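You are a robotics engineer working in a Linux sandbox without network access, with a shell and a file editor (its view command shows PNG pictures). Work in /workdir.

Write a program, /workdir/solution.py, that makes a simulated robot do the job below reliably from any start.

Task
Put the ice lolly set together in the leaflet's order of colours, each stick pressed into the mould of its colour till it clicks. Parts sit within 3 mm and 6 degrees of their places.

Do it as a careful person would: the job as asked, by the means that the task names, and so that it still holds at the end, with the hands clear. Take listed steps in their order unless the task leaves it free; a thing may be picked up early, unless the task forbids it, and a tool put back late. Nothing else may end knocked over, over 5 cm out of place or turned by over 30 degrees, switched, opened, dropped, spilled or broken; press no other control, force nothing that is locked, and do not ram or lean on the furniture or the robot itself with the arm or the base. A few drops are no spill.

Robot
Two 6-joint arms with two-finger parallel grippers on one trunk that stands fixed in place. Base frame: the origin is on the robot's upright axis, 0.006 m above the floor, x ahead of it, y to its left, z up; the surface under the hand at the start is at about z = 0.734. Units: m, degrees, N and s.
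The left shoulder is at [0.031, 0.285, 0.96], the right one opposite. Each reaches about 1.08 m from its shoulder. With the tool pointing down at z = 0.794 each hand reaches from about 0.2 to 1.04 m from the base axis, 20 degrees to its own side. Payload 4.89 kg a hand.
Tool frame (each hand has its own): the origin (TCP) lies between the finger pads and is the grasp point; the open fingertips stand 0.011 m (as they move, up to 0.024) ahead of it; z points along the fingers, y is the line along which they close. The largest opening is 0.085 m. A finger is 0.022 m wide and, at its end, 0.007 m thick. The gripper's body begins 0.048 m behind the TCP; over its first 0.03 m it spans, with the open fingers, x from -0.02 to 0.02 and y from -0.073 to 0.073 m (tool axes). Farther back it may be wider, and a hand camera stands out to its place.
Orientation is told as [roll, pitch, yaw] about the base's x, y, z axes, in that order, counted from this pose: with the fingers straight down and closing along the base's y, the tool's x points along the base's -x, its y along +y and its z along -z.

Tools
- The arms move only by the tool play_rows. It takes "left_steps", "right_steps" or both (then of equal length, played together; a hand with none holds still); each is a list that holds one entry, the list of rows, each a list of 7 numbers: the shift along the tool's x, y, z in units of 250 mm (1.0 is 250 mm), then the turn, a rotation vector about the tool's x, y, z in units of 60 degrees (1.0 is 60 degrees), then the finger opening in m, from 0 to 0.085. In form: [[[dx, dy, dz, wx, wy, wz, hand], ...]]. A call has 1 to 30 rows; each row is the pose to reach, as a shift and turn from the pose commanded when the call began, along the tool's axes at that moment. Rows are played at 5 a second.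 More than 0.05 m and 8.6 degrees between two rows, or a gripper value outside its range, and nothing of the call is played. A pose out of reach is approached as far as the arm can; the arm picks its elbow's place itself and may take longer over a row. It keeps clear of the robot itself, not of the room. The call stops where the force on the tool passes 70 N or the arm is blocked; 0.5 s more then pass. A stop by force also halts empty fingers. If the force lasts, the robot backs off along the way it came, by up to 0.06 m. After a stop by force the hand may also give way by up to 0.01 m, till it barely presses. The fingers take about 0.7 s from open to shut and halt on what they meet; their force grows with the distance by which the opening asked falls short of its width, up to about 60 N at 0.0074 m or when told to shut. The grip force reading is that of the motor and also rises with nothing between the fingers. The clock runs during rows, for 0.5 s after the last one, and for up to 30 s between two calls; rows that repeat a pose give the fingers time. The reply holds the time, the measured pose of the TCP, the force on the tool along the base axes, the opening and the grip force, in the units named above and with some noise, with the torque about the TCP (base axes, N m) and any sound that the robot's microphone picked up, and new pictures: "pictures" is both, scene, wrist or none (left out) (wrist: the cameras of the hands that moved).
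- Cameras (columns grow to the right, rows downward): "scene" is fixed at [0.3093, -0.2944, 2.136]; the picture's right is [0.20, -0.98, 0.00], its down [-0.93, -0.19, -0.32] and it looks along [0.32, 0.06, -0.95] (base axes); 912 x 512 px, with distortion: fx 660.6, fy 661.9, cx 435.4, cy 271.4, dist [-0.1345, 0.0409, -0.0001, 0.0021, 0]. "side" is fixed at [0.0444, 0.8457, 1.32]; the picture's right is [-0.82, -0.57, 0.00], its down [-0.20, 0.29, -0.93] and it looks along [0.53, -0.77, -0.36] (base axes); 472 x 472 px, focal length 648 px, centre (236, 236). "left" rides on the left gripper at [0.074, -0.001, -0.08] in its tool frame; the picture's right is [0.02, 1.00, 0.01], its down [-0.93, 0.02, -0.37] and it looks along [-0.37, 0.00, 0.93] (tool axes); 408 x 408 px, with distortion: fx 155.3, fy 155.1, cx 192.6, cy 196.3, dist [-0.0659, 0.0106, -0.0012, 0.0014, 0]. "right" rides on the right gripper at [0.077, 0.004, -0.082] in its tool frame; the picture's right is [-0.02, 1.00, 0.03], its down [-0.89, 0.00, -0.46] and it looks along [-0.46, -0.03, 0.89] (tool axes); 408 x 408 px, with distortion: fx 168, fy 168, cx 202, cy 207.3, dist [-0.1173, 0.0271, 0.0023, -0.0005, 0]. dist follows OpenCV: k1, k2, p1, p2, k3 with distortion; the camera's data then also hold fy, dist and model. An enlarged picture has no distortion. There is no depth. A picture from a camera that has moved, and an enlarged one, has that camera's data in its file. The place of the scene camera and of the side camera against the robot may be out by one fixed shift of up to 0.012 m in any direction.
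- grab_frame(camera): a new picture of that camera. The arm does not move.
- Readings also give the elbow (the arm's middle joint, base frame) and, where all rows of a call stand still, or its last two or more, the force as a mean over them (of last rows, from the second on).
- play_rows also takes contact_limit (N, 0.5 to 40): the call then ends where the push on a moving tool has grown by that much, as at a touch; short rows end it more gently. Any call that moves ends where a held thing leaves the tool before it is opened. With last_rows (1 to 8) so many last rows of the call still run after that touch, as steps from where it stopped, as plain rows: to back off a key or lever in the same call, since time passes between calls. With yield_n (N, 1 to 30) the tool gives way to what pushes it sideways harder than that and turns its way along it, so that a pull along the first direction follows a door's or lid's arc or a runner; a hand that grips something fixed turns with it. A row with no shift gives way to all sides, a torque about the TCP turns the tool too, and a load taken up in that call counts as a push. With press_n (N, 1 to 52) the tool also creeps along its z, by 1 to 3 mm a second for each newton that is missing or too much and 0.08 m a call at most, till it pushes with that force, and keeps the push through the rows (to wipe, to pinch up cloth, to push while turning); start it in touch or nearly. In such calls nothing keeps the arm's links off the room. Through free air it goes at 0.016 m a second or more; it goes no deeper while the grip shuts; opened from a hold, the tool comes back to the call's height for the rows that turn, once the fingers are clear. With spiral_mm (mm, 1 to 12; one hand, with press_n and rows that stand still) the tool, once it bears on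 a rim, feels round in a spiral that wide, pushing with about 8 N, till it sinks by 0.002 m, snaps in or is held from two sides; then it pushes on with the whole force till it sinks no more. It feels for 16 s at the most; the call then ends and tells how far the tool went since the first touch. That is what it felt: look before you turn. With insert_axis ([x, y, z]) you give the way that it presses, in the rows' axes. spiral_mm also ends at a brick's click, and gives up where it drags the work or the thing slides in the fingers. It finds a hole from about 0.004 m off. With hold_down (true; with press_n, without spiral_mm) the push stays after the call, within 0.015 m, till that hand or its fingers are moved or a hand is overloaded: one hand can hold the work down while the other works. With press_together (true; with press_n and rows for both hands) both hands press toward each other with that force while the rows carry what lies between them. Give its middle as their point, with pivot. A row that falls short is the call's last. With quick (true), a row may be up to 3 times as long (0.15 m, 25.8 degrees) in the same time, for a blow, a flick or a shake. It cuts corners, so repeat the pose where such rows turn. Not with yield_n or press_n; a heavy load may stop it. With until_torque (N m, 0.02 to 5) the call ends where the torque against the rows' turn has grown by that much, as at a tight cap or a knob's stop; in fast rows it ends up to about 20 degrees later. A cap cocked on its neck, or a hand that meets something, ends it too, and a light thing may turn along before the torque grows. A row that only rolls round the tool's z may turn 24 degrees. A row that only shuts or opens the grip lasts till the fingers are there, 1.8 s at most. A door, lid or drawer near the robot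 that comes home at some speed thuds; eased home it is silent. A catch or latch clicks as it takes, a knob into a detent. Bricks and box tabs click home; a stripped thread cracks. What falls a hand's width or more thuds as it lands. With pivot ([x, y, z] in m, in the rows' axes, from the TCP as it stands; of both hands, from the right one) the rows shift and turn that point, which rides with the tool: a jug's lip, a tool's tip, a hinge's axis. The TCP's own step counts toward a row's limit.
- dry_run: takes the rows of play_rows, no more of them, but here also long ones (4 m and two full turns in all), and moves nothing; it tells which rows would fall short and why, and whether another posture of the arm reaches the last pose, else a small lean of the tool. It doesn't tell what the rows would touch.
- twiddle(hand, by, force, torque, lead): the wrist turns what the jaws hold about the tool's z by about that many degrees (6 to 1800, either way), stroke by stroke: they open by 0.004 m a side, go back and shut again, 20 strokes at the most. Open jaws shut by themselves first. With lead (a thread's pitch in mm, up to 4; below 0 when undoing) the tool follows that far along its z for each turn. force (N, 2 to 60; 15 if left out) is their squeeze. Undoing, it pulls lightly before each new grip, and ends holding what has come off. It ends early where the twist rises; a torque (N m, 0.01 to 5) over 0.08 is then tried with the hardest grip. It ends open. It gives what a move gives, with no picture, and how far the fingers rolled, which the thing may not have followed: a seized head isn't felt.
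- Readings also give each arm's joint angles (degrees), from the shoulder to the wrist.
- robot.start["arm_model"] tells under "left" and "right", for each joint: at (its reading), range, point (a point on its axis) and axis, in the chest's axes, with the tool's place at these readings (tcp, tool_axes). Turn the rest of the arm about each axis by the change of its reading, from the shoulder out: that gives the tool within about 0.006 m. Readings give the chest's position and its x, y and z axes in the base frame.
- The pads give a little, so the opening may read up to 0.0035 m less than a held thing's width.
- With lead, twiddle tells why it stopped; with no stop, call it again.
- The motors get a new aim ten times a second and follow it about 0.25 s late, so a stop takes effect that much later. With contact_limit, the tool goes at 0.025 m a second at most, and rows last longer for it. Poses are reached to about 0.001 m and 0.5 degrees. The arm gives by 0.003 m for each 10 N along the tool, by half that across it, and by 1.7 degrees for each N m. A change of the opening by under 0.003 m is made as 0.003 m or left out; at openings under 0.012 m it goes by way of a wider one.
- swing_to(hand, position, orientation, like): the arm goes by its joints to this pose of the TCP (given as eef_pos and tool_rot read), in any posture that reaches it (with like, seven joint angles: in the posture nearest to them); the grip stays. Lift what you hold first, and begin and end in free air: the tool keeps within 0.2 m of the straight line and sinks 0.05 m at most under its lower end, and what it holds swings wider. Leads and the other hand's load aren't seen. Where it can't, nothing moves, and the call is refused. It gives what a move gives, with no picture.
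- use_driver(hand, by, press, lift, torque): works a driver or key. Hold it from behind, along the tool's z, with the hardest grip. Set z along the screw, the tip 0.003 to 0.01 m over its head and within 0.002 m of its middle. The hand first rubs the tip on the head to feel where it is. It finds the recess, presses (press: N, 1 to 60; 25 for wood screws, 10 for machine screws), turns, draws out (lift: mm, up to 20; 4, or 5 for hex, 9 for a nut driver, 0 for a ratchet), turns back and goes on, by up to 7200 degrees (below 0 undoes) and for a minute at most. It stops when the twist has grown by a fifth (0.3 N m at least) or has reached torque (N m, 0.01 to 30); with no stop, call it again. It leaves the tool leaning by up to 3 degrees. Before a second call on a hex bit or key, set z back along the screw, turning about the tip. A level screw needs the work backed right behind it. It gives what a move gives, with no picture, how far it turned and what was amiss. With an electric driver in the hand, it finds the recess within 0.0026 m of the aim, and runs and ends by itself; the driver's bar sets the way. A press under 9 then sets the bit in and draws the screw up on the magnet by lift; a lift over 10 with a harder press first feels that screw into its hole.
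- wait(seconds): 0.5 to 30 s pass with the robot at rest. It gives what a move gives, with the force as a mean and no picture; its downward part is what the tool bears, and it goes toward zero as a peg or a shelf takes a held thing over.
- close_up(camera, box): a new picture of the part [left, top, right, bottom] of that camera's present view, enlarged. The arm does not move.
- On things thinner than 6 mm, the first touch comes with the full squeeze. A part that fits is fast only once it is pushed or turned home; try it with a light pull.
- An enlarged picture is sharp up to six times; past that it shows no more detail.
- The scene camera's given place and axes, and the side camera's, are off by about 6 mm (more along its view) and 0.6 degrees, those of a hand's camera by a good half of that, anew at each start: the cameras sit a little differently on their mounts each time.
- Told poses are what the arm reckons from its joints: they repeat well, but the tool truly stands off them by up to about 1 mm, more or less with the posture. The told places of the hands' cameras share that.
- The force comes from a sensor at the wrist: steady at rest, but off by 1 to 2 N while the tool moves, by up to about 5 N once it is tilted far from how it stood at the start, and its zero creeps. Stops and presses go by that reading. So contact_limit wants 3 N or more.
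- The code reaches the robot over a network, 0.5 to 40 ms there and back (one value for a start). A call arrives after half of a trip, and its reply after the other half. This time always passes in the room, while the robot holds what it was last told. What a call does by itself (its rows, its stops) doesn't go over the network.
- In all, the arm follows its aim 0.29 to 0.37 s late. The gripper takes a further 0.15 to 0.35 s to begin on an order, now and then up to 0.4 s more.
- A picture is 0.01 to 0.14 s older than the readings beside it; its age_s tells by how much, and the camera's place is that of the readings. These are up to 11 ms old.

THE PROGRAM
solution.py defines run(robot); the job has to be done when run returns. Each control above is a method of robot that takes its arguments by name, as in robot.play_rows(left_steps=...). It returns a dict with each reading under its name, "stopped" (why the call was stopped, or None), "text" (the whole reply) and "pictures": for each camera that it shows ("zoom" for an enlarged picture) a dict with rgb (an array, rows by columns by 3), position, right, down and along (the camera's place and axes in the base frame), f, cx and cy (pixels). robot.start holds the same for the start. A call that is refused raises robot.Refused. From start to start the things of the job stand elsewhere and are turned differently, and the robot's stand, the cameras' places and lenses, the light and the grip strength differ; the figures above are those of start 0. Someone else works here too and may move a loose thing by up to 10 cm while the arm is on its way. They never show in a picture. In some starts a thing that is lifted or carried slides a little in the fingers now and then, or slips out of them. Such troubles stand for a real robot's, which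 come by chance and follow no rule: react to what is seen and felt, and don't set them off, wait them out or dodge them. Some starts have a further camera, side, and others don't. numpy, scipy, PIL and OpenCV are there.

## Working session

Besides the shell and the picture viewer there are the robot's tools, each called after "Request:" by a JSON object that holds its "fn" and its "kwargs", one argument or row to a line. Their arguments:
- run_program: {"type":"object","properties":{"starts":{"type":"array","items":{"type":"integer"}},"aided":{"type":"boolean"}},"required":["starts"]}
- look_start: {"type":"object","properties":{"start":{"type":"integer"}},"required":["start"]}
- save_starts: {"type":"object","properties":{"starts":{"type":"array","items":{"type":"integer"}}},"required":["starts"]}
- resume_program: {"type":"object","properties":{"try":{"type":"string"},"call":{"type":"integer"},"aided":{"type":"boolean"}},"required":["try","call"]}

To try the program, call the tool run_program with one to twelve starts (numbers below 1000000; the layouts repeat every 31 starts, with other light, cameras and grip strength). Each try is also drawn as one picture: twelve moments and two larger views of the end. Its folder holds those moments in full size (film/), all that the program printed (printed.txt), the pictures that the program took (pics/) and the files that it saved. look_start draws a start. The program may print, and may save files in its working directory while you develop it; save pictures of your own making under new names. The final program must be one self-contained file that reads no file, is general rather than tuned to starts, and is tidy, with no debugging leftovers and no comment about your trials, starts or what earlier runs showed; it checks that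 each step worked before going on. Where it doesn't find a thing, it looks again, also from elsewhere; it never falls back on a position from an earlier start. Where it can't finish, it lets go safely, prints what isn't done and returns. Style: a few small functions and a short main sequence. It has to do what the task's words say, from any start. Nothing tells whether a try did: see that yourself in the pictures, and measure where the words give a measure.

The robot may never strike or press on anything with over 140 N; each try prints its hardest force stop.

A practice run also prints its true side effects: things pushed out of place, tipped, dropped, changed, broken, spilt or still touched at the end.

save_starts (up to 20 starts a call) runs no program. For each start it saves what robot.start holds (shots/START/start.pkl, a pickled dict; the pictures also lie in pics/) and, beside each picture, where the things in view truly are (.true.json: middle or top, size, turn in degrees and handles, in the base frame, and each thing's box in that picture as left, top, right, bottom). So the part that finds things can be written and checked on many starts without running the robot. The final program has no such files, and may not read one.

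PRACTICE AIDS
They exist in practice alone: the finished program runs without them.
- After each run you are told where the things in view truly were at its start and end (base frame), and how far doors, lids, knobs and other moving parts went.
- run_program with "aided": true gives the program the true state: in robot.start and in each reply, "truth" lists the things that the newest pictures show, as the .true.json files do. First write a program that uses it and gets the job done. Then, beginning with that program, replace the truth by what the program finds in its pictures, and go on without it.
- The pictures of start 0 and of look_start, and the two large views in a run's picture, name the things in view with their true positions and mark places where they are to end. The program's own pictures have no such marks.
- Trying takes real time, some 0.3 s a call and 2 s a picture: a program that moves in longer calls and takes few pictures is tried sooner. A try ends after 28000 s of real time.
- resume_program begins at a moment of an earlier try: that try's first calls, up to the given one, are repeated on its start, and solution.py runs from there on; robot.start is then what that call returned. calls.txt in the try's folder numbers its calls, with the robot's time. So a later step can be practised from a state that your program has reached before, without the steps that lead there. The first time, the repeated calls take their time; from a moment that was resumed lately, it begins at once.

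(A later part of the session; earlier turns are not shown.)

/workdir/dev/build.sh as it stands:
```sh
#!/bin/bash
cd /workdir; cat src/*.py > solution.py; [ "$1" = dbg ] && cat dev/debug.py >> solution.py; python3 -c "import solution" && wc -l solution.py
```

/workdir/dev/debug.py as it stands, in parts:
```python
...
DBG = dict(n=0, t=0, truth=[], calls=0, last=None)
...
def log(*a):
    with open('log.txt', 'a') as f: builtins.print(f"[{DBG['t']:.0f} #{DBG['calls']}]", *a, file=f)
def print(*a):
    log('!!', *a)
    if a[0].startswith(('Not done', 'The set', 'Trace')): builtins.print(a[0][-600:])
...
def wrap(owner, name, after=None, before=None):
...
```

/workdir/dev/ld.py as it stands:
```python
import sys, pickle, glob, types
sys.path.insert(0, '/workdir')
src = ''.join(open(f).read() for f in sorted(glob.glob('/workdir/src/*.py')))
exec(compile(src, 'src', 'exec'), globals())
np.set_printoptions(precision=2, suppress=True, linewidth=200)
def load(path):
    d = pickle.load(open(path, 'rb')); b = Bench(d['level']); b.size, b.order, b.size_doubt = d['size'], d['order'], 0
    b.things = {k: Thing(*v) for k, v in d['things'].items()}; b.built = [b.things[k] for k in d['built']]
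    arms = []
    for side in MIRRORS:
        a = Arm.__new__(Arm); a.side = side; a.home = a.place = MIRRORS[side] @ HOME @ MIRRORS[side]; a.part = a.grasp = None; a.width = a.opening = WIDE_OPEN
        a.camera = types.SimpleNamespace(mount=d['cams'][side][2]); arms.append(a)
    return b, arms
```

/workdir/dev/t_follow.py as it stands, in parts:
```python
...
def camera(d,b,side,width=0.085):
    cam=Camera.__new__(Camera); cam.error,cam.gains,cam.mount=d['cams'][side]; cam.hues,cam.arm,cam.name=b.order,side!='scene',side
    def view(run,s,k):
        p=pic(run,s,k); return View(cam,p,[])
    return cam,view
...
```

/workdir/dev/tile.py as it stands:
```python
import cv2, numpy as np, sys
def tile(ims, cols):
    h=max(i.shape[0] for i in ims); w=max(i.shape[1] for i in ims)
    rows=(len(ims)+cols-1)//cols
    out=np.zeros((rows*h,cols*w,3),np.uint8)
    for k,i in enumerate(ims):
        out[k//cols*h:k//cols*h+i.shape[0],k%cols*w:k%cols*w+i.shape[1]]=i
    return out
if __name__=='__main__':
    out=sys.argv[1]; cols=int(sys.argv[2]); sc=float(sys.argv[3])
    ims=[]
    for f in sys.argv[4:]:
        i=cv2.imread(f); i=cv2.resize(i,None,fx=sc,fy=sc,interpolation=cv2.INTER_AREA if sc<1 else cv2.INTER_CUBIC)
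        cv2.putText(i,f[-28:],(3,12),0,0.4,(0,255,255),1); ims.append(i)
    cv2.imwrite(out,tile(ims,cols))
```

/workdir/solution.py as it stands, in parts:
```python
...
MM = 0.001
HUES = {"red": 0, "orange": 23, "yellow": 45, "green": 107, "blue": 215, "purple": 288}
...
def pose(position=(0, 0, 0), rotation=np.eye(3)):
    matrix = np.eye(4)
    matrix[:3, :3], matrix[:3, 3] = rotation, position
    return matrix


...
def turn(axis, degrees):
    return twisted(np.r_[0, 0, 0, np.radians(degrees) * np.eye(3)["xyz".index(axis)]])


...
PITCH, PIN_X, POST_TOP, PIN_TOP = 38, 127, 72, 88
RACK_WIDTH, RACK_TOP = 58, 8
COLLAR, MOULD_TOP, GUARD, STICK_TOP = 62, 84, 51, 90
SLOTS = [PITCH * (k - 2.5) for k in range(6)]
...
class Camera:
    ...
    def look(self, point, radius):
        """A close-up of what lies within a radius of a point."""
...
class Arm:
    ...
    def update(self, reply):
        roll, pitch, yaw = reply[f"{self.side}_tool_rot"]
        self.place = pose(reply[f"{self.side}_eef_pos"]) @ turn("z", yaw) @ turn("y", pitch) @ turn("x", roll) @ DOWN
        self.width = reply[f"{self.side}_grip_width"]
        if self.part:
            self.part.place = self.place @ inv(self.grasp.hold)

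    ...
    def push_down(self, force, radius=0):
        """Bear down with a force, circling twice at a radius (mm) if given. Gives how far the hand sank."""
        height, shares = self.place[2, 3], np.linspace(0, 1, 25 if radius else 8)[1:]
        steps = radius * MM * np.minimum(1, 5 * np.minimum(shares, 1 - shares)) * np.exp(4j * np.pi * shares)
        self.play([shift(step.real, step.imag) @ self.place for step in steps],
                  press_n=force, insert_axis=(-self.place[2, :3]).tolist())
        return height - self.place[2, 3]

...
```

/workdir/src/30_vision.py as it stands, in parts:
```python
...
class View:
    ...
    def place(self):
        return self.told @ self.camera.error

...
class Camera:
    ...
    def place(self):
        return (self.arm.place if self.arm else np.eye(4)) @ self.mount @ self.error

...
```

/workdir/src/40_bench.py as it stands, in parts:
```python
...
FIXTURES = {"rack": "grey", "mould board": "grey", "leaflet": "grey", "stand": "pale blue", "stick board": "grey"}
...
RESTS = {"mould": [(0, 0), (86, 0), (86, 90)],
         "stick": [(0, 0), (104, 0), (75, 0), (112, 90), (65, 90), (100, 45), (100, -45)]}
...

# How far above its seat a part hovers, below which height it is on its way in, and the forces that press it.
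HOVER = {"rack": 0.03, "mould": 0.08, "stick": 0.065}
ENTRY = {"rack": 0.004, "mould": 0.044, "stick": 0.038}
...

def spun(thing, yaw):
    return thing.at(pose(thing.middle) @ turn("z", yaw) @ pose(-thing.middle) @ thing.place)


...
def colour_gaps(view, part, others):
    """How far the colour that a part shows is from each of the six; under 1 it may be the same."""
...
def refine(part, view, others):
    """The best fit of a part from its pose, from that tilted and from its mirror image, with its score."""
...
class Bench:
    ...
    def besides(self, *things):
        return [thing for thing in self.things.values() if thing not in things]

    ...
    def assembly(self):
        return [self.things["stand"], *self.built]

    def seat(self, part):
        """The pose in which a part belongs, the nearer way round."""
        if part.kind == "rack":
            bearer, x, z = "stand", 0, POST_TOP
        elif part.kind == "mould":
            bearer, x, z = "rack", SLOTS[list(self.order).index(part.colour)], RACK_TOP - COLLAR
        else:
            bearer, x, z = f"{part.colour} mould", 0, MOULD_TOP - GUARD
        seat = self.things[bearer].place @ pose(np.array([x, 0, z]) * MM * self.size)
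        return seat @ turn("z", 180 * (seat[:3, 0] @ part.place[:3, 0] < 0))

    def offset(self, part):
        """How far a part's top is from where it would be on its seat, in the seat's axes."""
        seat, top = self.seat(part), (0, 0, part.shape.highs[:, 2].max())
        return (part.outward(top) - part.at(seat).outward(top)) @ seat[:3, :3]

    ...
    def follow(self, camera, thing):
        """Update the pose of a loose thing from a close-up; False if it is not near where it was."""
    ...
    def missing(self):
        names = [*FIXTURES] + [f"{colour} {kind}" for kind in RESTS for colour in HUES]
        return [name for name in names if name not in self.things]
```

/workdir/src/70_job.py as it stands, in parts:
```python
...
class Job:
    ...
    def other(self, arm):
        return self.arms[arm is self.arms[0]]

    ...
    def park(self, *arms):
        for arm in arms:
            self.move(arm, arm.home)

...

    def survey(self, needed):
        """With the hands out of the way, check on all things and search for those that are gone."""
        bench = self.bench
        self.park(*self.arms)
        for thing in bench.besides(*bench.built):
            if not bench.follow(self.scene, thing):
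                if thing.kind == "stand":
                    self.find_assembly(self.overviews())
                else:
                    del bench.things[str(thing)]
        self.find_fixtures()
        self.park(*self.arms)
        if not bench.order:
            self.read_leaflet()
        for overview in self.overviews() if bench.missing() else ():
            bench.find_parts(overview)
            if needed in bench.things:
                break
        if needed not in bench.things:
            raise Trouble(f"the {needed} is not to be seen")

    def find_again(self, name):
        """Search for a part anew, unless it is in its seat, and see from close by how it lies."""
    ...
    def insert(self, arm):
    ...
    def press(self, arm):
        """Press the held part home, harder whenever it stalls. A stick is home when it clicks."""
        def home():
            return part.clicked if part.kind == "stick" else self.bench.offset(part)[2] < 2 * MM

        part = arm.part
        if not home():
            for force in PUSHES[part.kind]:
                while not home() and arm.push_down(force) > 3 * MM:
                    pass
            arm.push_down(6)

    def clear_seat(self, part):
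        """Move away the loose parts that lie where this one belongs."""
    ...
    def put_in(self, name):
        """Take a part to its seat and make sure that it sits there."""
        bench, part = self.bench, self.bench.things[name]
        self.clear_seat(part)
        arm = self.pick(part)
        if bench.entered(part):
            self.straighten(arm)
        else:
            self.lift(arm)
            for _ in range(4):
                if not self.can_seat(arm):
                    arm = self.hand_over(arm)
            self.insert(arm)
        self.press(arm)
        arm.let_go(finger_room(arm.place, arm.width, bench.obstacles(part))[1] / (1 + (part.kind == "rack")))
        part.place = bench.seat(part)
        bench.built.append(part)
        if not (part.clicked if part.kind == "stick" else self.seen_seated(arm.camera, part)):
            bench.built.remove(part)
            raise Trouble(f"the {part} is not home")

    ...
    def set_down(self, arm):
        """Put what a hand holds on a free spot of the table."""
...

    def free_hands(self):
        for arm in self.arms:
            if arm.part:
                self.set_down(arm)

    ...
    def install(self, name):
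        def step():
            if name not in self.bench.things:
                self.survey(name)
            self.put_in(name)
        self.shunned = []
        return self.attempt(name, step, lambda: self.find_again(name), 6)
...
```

View /workdir/v/a.jpg

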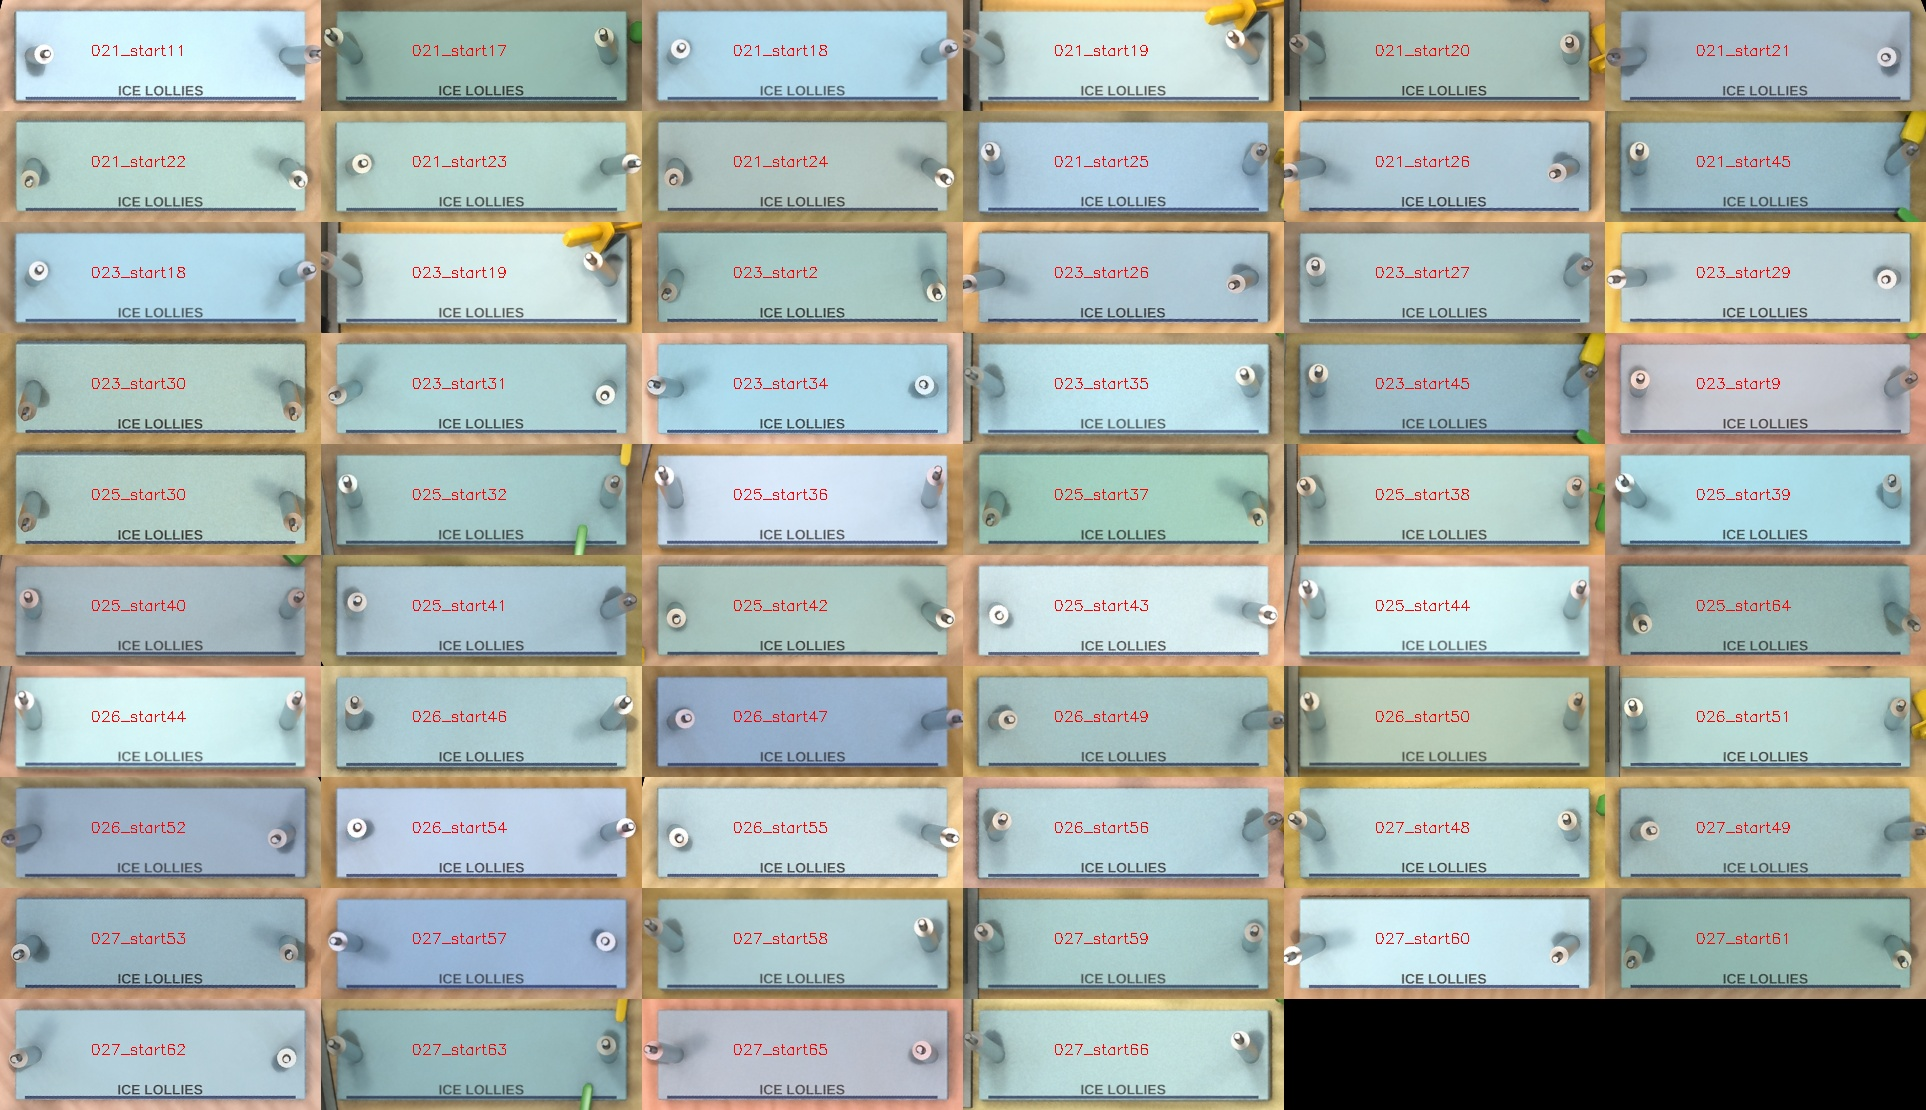

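```bash
cd /workdir && python - <<'E'
import sys; sys.path.insert(0,'dev')
from ld import *
b,_=load('runs/027_start58/bench0250.pkl'); print('rack x . stand x =',b.things['rack'].place[:3,0]@b.things['stand'].place[:3,0])
E
grep -n "yellow stick" runs/027_start58/log.txt | cut -c1-170; dev/lg 027 58 228 240 170; echo;  dev/lg 027 59 275 296 170
```

```text
rack x . stand x = -0.9999999999984498
9:[41 #49] found [('purple stick', 0.9, 0.2), ('blue stick', 0.92, 0.1), ('green stick', 0.86, 0.1), ('orange stick', 0.86, 0.1), ('yellow stick', 0.86, 0.1), ('red stick
133:[378 #230] plan yellow stick left low w47 skew 24 lean 90 cost 7.9 slant 33 room [2.3 3. ] 6.7s
134:[387 #232] follow left yellow stick True 0.81 moved [-0.   1.2  3.1] err [ 0.4 -0.3 -0.4] tilt 114/114 d55
135:[387 #232] plan yellow stick left low w47 skew 24 lean 90 cost 7.9 slant 34 room [1.9 3. ] 6.5s
137:[404 #238] !! yellow stick: the fingers shut to 26.0 mm, not on the yellow stick
139:[412 #250] found [('yellow stick', 0.8, 0.1)]
141:[425 #252] follow right yellow stick True 0.9 moved [-0.3  0.7  3.4] err [-0.1 -0.2 -0.1] tilt 105/105 d57
142:[425 #252] plan yellow stick right low w10 skew 0 lean 120 cost 2.5 slant 15 room [0.6 3. ] 1.1s
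143:[428 #254] follow right yellow stick True 0.9 moved [-0.1  0.1 -0.2] err [-0.3 -0.2 -0.3] tilt 106/105 d58
144:[428 #254] plan yellow stick right low w10 skew 0 lean 120 cost 2.5 slant 14 room [0.3 3. ] 0.9s
[375 #228] . left {'press_n': 6} [755.3 -24.7 872.7] F [0.3 1. 5.9] g 0.0116 
[375 #228] press True [-0.3 -0.5 -0.7]
[378 #230] plan yellow stick left low w47 skew 24 lean 90 cost 7.9 slant 33 room [2.3 3. ] 6.7s
[387 #232] follow left yellow stick True 0.81 moved [-0. 1.2 3.1] err [0.4 -0.3 -0.4] tilt 114/114 d55
[387 #232] plan yellow stick left low w47 skew 24 lean 90 cost 7.9 slant 34 room [1.9 3. ] 6.5s
[401 #236] . left {} [658.4 -199.3 780.7] F [-9.9 7.6 11. ] g 0.026 
[404 #238] !! yellow stick: the fingers shut to 26.0 mm, not on the yellow stick

[494 #275] gripped 12.0/12.1
[499 #278] held 0.76 slid [0. 0.4 -0. 0.1 0.1 0.5] err [0.1 1.2 0.5] tilt 0/0 d61
[499 #279] stand True 0.72 moved [-0. 0.6 -0.5] d62
[499 #279] align [-0.5 -0.5 -0.3]
[504 #281] . right {cl 5} [756.9 50.5 917.2] F [0.2 0. -0.7] g 0.012 r10 force on the tool chan 
[504 #281] feel True [0.2 -0.2 31.5]
[506 #282] . right {'press_n': 25} [757.4 50.5 900.5] F [-1.1 -0.4 14. ] g 0.012 
[508 #283] . right {'press_n': 25} [756.9 50.4 885.9] F [-2.3 -1.1 13.7] g 0.012 snap
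[510 #284] . right {'press_n': 6} [757.2 50.4 886. ] F [-1. -0.6 5.5] g 0.012 
[510 #284] press True [0.1 -0.5 0.3]
[513 #286] plan purple stick right low w10 skew 24 lean 90 cost 6.3 slant 27 room [0.8 3. ] 0.3s
[518 #288] follow right purple stick True 0.82 moved [0.5 0.7 -1. ] err [0.2 1.6 0.7] tilt 104/104 d63
[518 #288] plan purple stick right low w10 skew 24 lean 90 cost 6.5 slant 28 room [0.6 3. ] 0.2s
[528 #294] !! purple stick: the fingers shut to 0.0 mm, not on the purple stick
```

```bash
cd /workdir && python - <<'E'
import sys,re; sys.path.insert(0,'dev'); from sub import sub
s=open('src/40_bench.py').read()
old=s[s.index('    def seat(self, part)'):s.index('    def offset(')]
sub('40_',old,'''    def steps(self):
        """The names of the parts in the order in which the leaflet puts them in."""
        return ["rack"] + [f"{colour} {kind}" for kind in RESTS for colour in self.order or HUES]

    def due(self, name):
        """Whether a part is yet to be put in, and what bears it is in place."""
        return self.things.get(name) not in self.built and self.things.get(bearer_of(name)) in self.assembly()

    def seat(self, part):
        """The pose in which a part belongs, the nearer way round."""
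        bearer = alike_round(self.things[bearer_of(str(part))].place, self.things["stand"].place)
        x = SLOTS[list(self.order).index(part.colour)] if part.kind == "mould" else 0
        return alike_round(bearer @ pose(np.array([x, 0, SEAT_HEIGHT[part.kind]]) * MM * self.size), part.place)

''')
sub('40_','''# How far above its seat a part hovers, below which height it is on its way in, and the forces that press it.
''','''# How high a part sits on what bears it (mm), how far above that it hovers, below which height it is
# on its way in, and the forces that press it.
SEAT_HEIGHT = {"rack": POST_TOP, "mould": RACK_TOP - COLLAR, "stick": MOULD_TOP - GUARD}
''')
sub('40_','''def spun(thing, yaw):''','''def bearer_of(name):
    return "stand" if name == "rack" else "rack" if "mould" in name else name.replace("stick", "mould")


def alike_round(place, other):
    """A pose, turned by half a turn if that makes its x point more like the other's."""
    return place @ turn("z", 180 * (place[:3, 0] @ other[:3, 0] < 0))


def spun(thing, yaw):''')
sub('40_','''        names = [*FIXTURES] + [f"{colour} {kind}" for kind in RESTS for colour in HUES]
        return [name for name in names if name not in self.things]
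''','''        return [name for name in dict.fromkeys([*FIXTURES, *self.steps()]) if name not in self.things]

    def shows_in_place(self, camera, part):
        """Whether a close-up shows a part on its seat, in the colour that belongs there."""
        view, others = camera.look(part.middle, 0.06), self.besides(part)
        score, seen = refine(part, view, others)
        gaps = colour_gaps(view, seen, others)
        return score > 0.45 and norm(self.offset(seen)[:2]) < 3 * MM and gaps[part.colour] < min(gaps.values()) + 0.3
''')
s=open('src/70_job.py').read()
old=s[s.index('    def free_hands(self)'):]
sub('70_',old,'''    # ------------------------------------------------------------ the steps

    def attempt(self, step, tries, recover=None):
        """Try a step with free hands, with a recovery before each further try; True once it has worked."""
        for attempt in range(tries):
            try:
                for arm in self.arms:
                    if arm.part:
                        self.set_down(arm)
                if attempt and recover:
                    recover()
                step()
                return True
            except Trouble as trouble:
                print(f"Trouble: {trouble}.")
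        return False

    def install(self, name):
        self.shunned = []
        if not self.attempt(lambda: self.put_in(name), 6, lambda: self.find_again(name)):
            self.attempt(self.survey, 2)

    def undone(self):
        """The parts that are not put in, and the sticks that a last look does not show in their places."""
        bench = self.bench
        if bench.built:
            bench.follow(self.scene, bench.things["stand"])
        done = [str(part) for part in bench.built if part.kind != "stick" or bench.shows_in_place(self.scene, part)]
        return [name for name in bench.steps() if name not in done]


def run(robot):
    job = Job(robot)
    if job.attempt(job.calibrate, 4) and job.attempt(job.survey, 3):
        for name in 2 * job.bench.steps():
            if job.bench.due(name):
                job.install(name)
    job.attempt(lambda: job.park(*job.arms), 3)
    undone = job.undone()
    print(f"Not done: {', '.join(undone)}." if undone else "The set is put together.")
''')
sub('70_','def survey(self, needed):','def survey(self, needed="stand"):')
sub('70_','''        bench, part = self.bench, self.bench.things[name]
        self.clear_seat(part)''','''        if name not in self.bench.things:
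            self.survey(name)
        bench, part = self.bench, self.bench.things[name]
        self.clear_seat(part)''')
sub('70_','''                while not home() and arm.push_down(force) > 3 * MM:
                    pass
''','''                sinking = True
                while sinking and not home():
                    sinking = arm.push_down(force) > 3 * MM
''')
open('dev/debug.py','a').write('''wrap(None, 'colour_gaps', lambda r, s, *a: DBG.update(gaps=r))
wrap(Bench, 'shows_in_place', lambda r, s, b, cam, p: log('end', p, bool(r), round(DBG['fit'], 2), DBG['off'] * 1000, 'gap %.2f min %.2f' % (DBG['gaps'][p.colour], min(DBG['gaps'].values()))))
''')
E
cat dev/tr; dev/build.sh dbg; python -m pyflakes solution.py 2>&1 | head; dev/sh 027 58 2 1 55 57; cp v/a.jpg v/b.jpg;  dev/sh 027 59 2 1 63 65; python dev/tile.py v/c.jpg 1 1 v/b.jpg v/a.jpg
```

```text
#!/bin/bash
# trouble summary of a run
for d in /workdir/runs/$1_start*; do echo "== $(basename $d)"; grep -E '!!' $d/log.txt | grep -v "Not done\|The set" | sed -E 's/^\[[0-9]+ (#[0-9]+)\] !! (.*)$/\2\t\1/' | awk -F'\t' '{if($1==p){s=s" "$2}else{if(p)print "  "p,s;p=$1;s=$2}}END{if(p)print "  "p,s}' | cut -c1-150; done
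1805 solution.py
python3.13: No module named pyflakes[ WARN:0@0.008] global loadsave.cpp:275 findDecoder imread_('v/b.jpg'): can't open/read file: check file path/integrity
Traceback (most recent call last):
  File "/workdir/dev/tile.py", line 13, in <module>
    i=cv2.imread(f); i=cv2.resize(i,None,fx=sc,fy=sc,interpolation=cv2.INTER_AREA if sc<1 else cv2.INTER_CUBIC)
                       ~~~~~~~~~~^^^^^^^^^^^^^^^^^^^^^^^^^^^^^^^^^^^^^^^^^^^^^^^^^^^^^^^^^^^^^^^^^^^^^^^^^^^^^^
cv2.error: OpenCV(4.12.0) /io/opencv/modules/imgproc/src/resize.cpp:4208: error: (-215:Assertion failed) !ssize.empty() in function 'resize'
```

View /workdir/v/c.jpg

```text
The path /workdir/v/c.jpg does not exist. Please provide a valid path.
```

```bash
cd /workdir && python dev/tile.py v/a.jpg 3 1 runs/027_start58/d055.jpg runs/027_start58/d057.jpg runs/027_start59/d063.jpg
```

```text
(no output)
```

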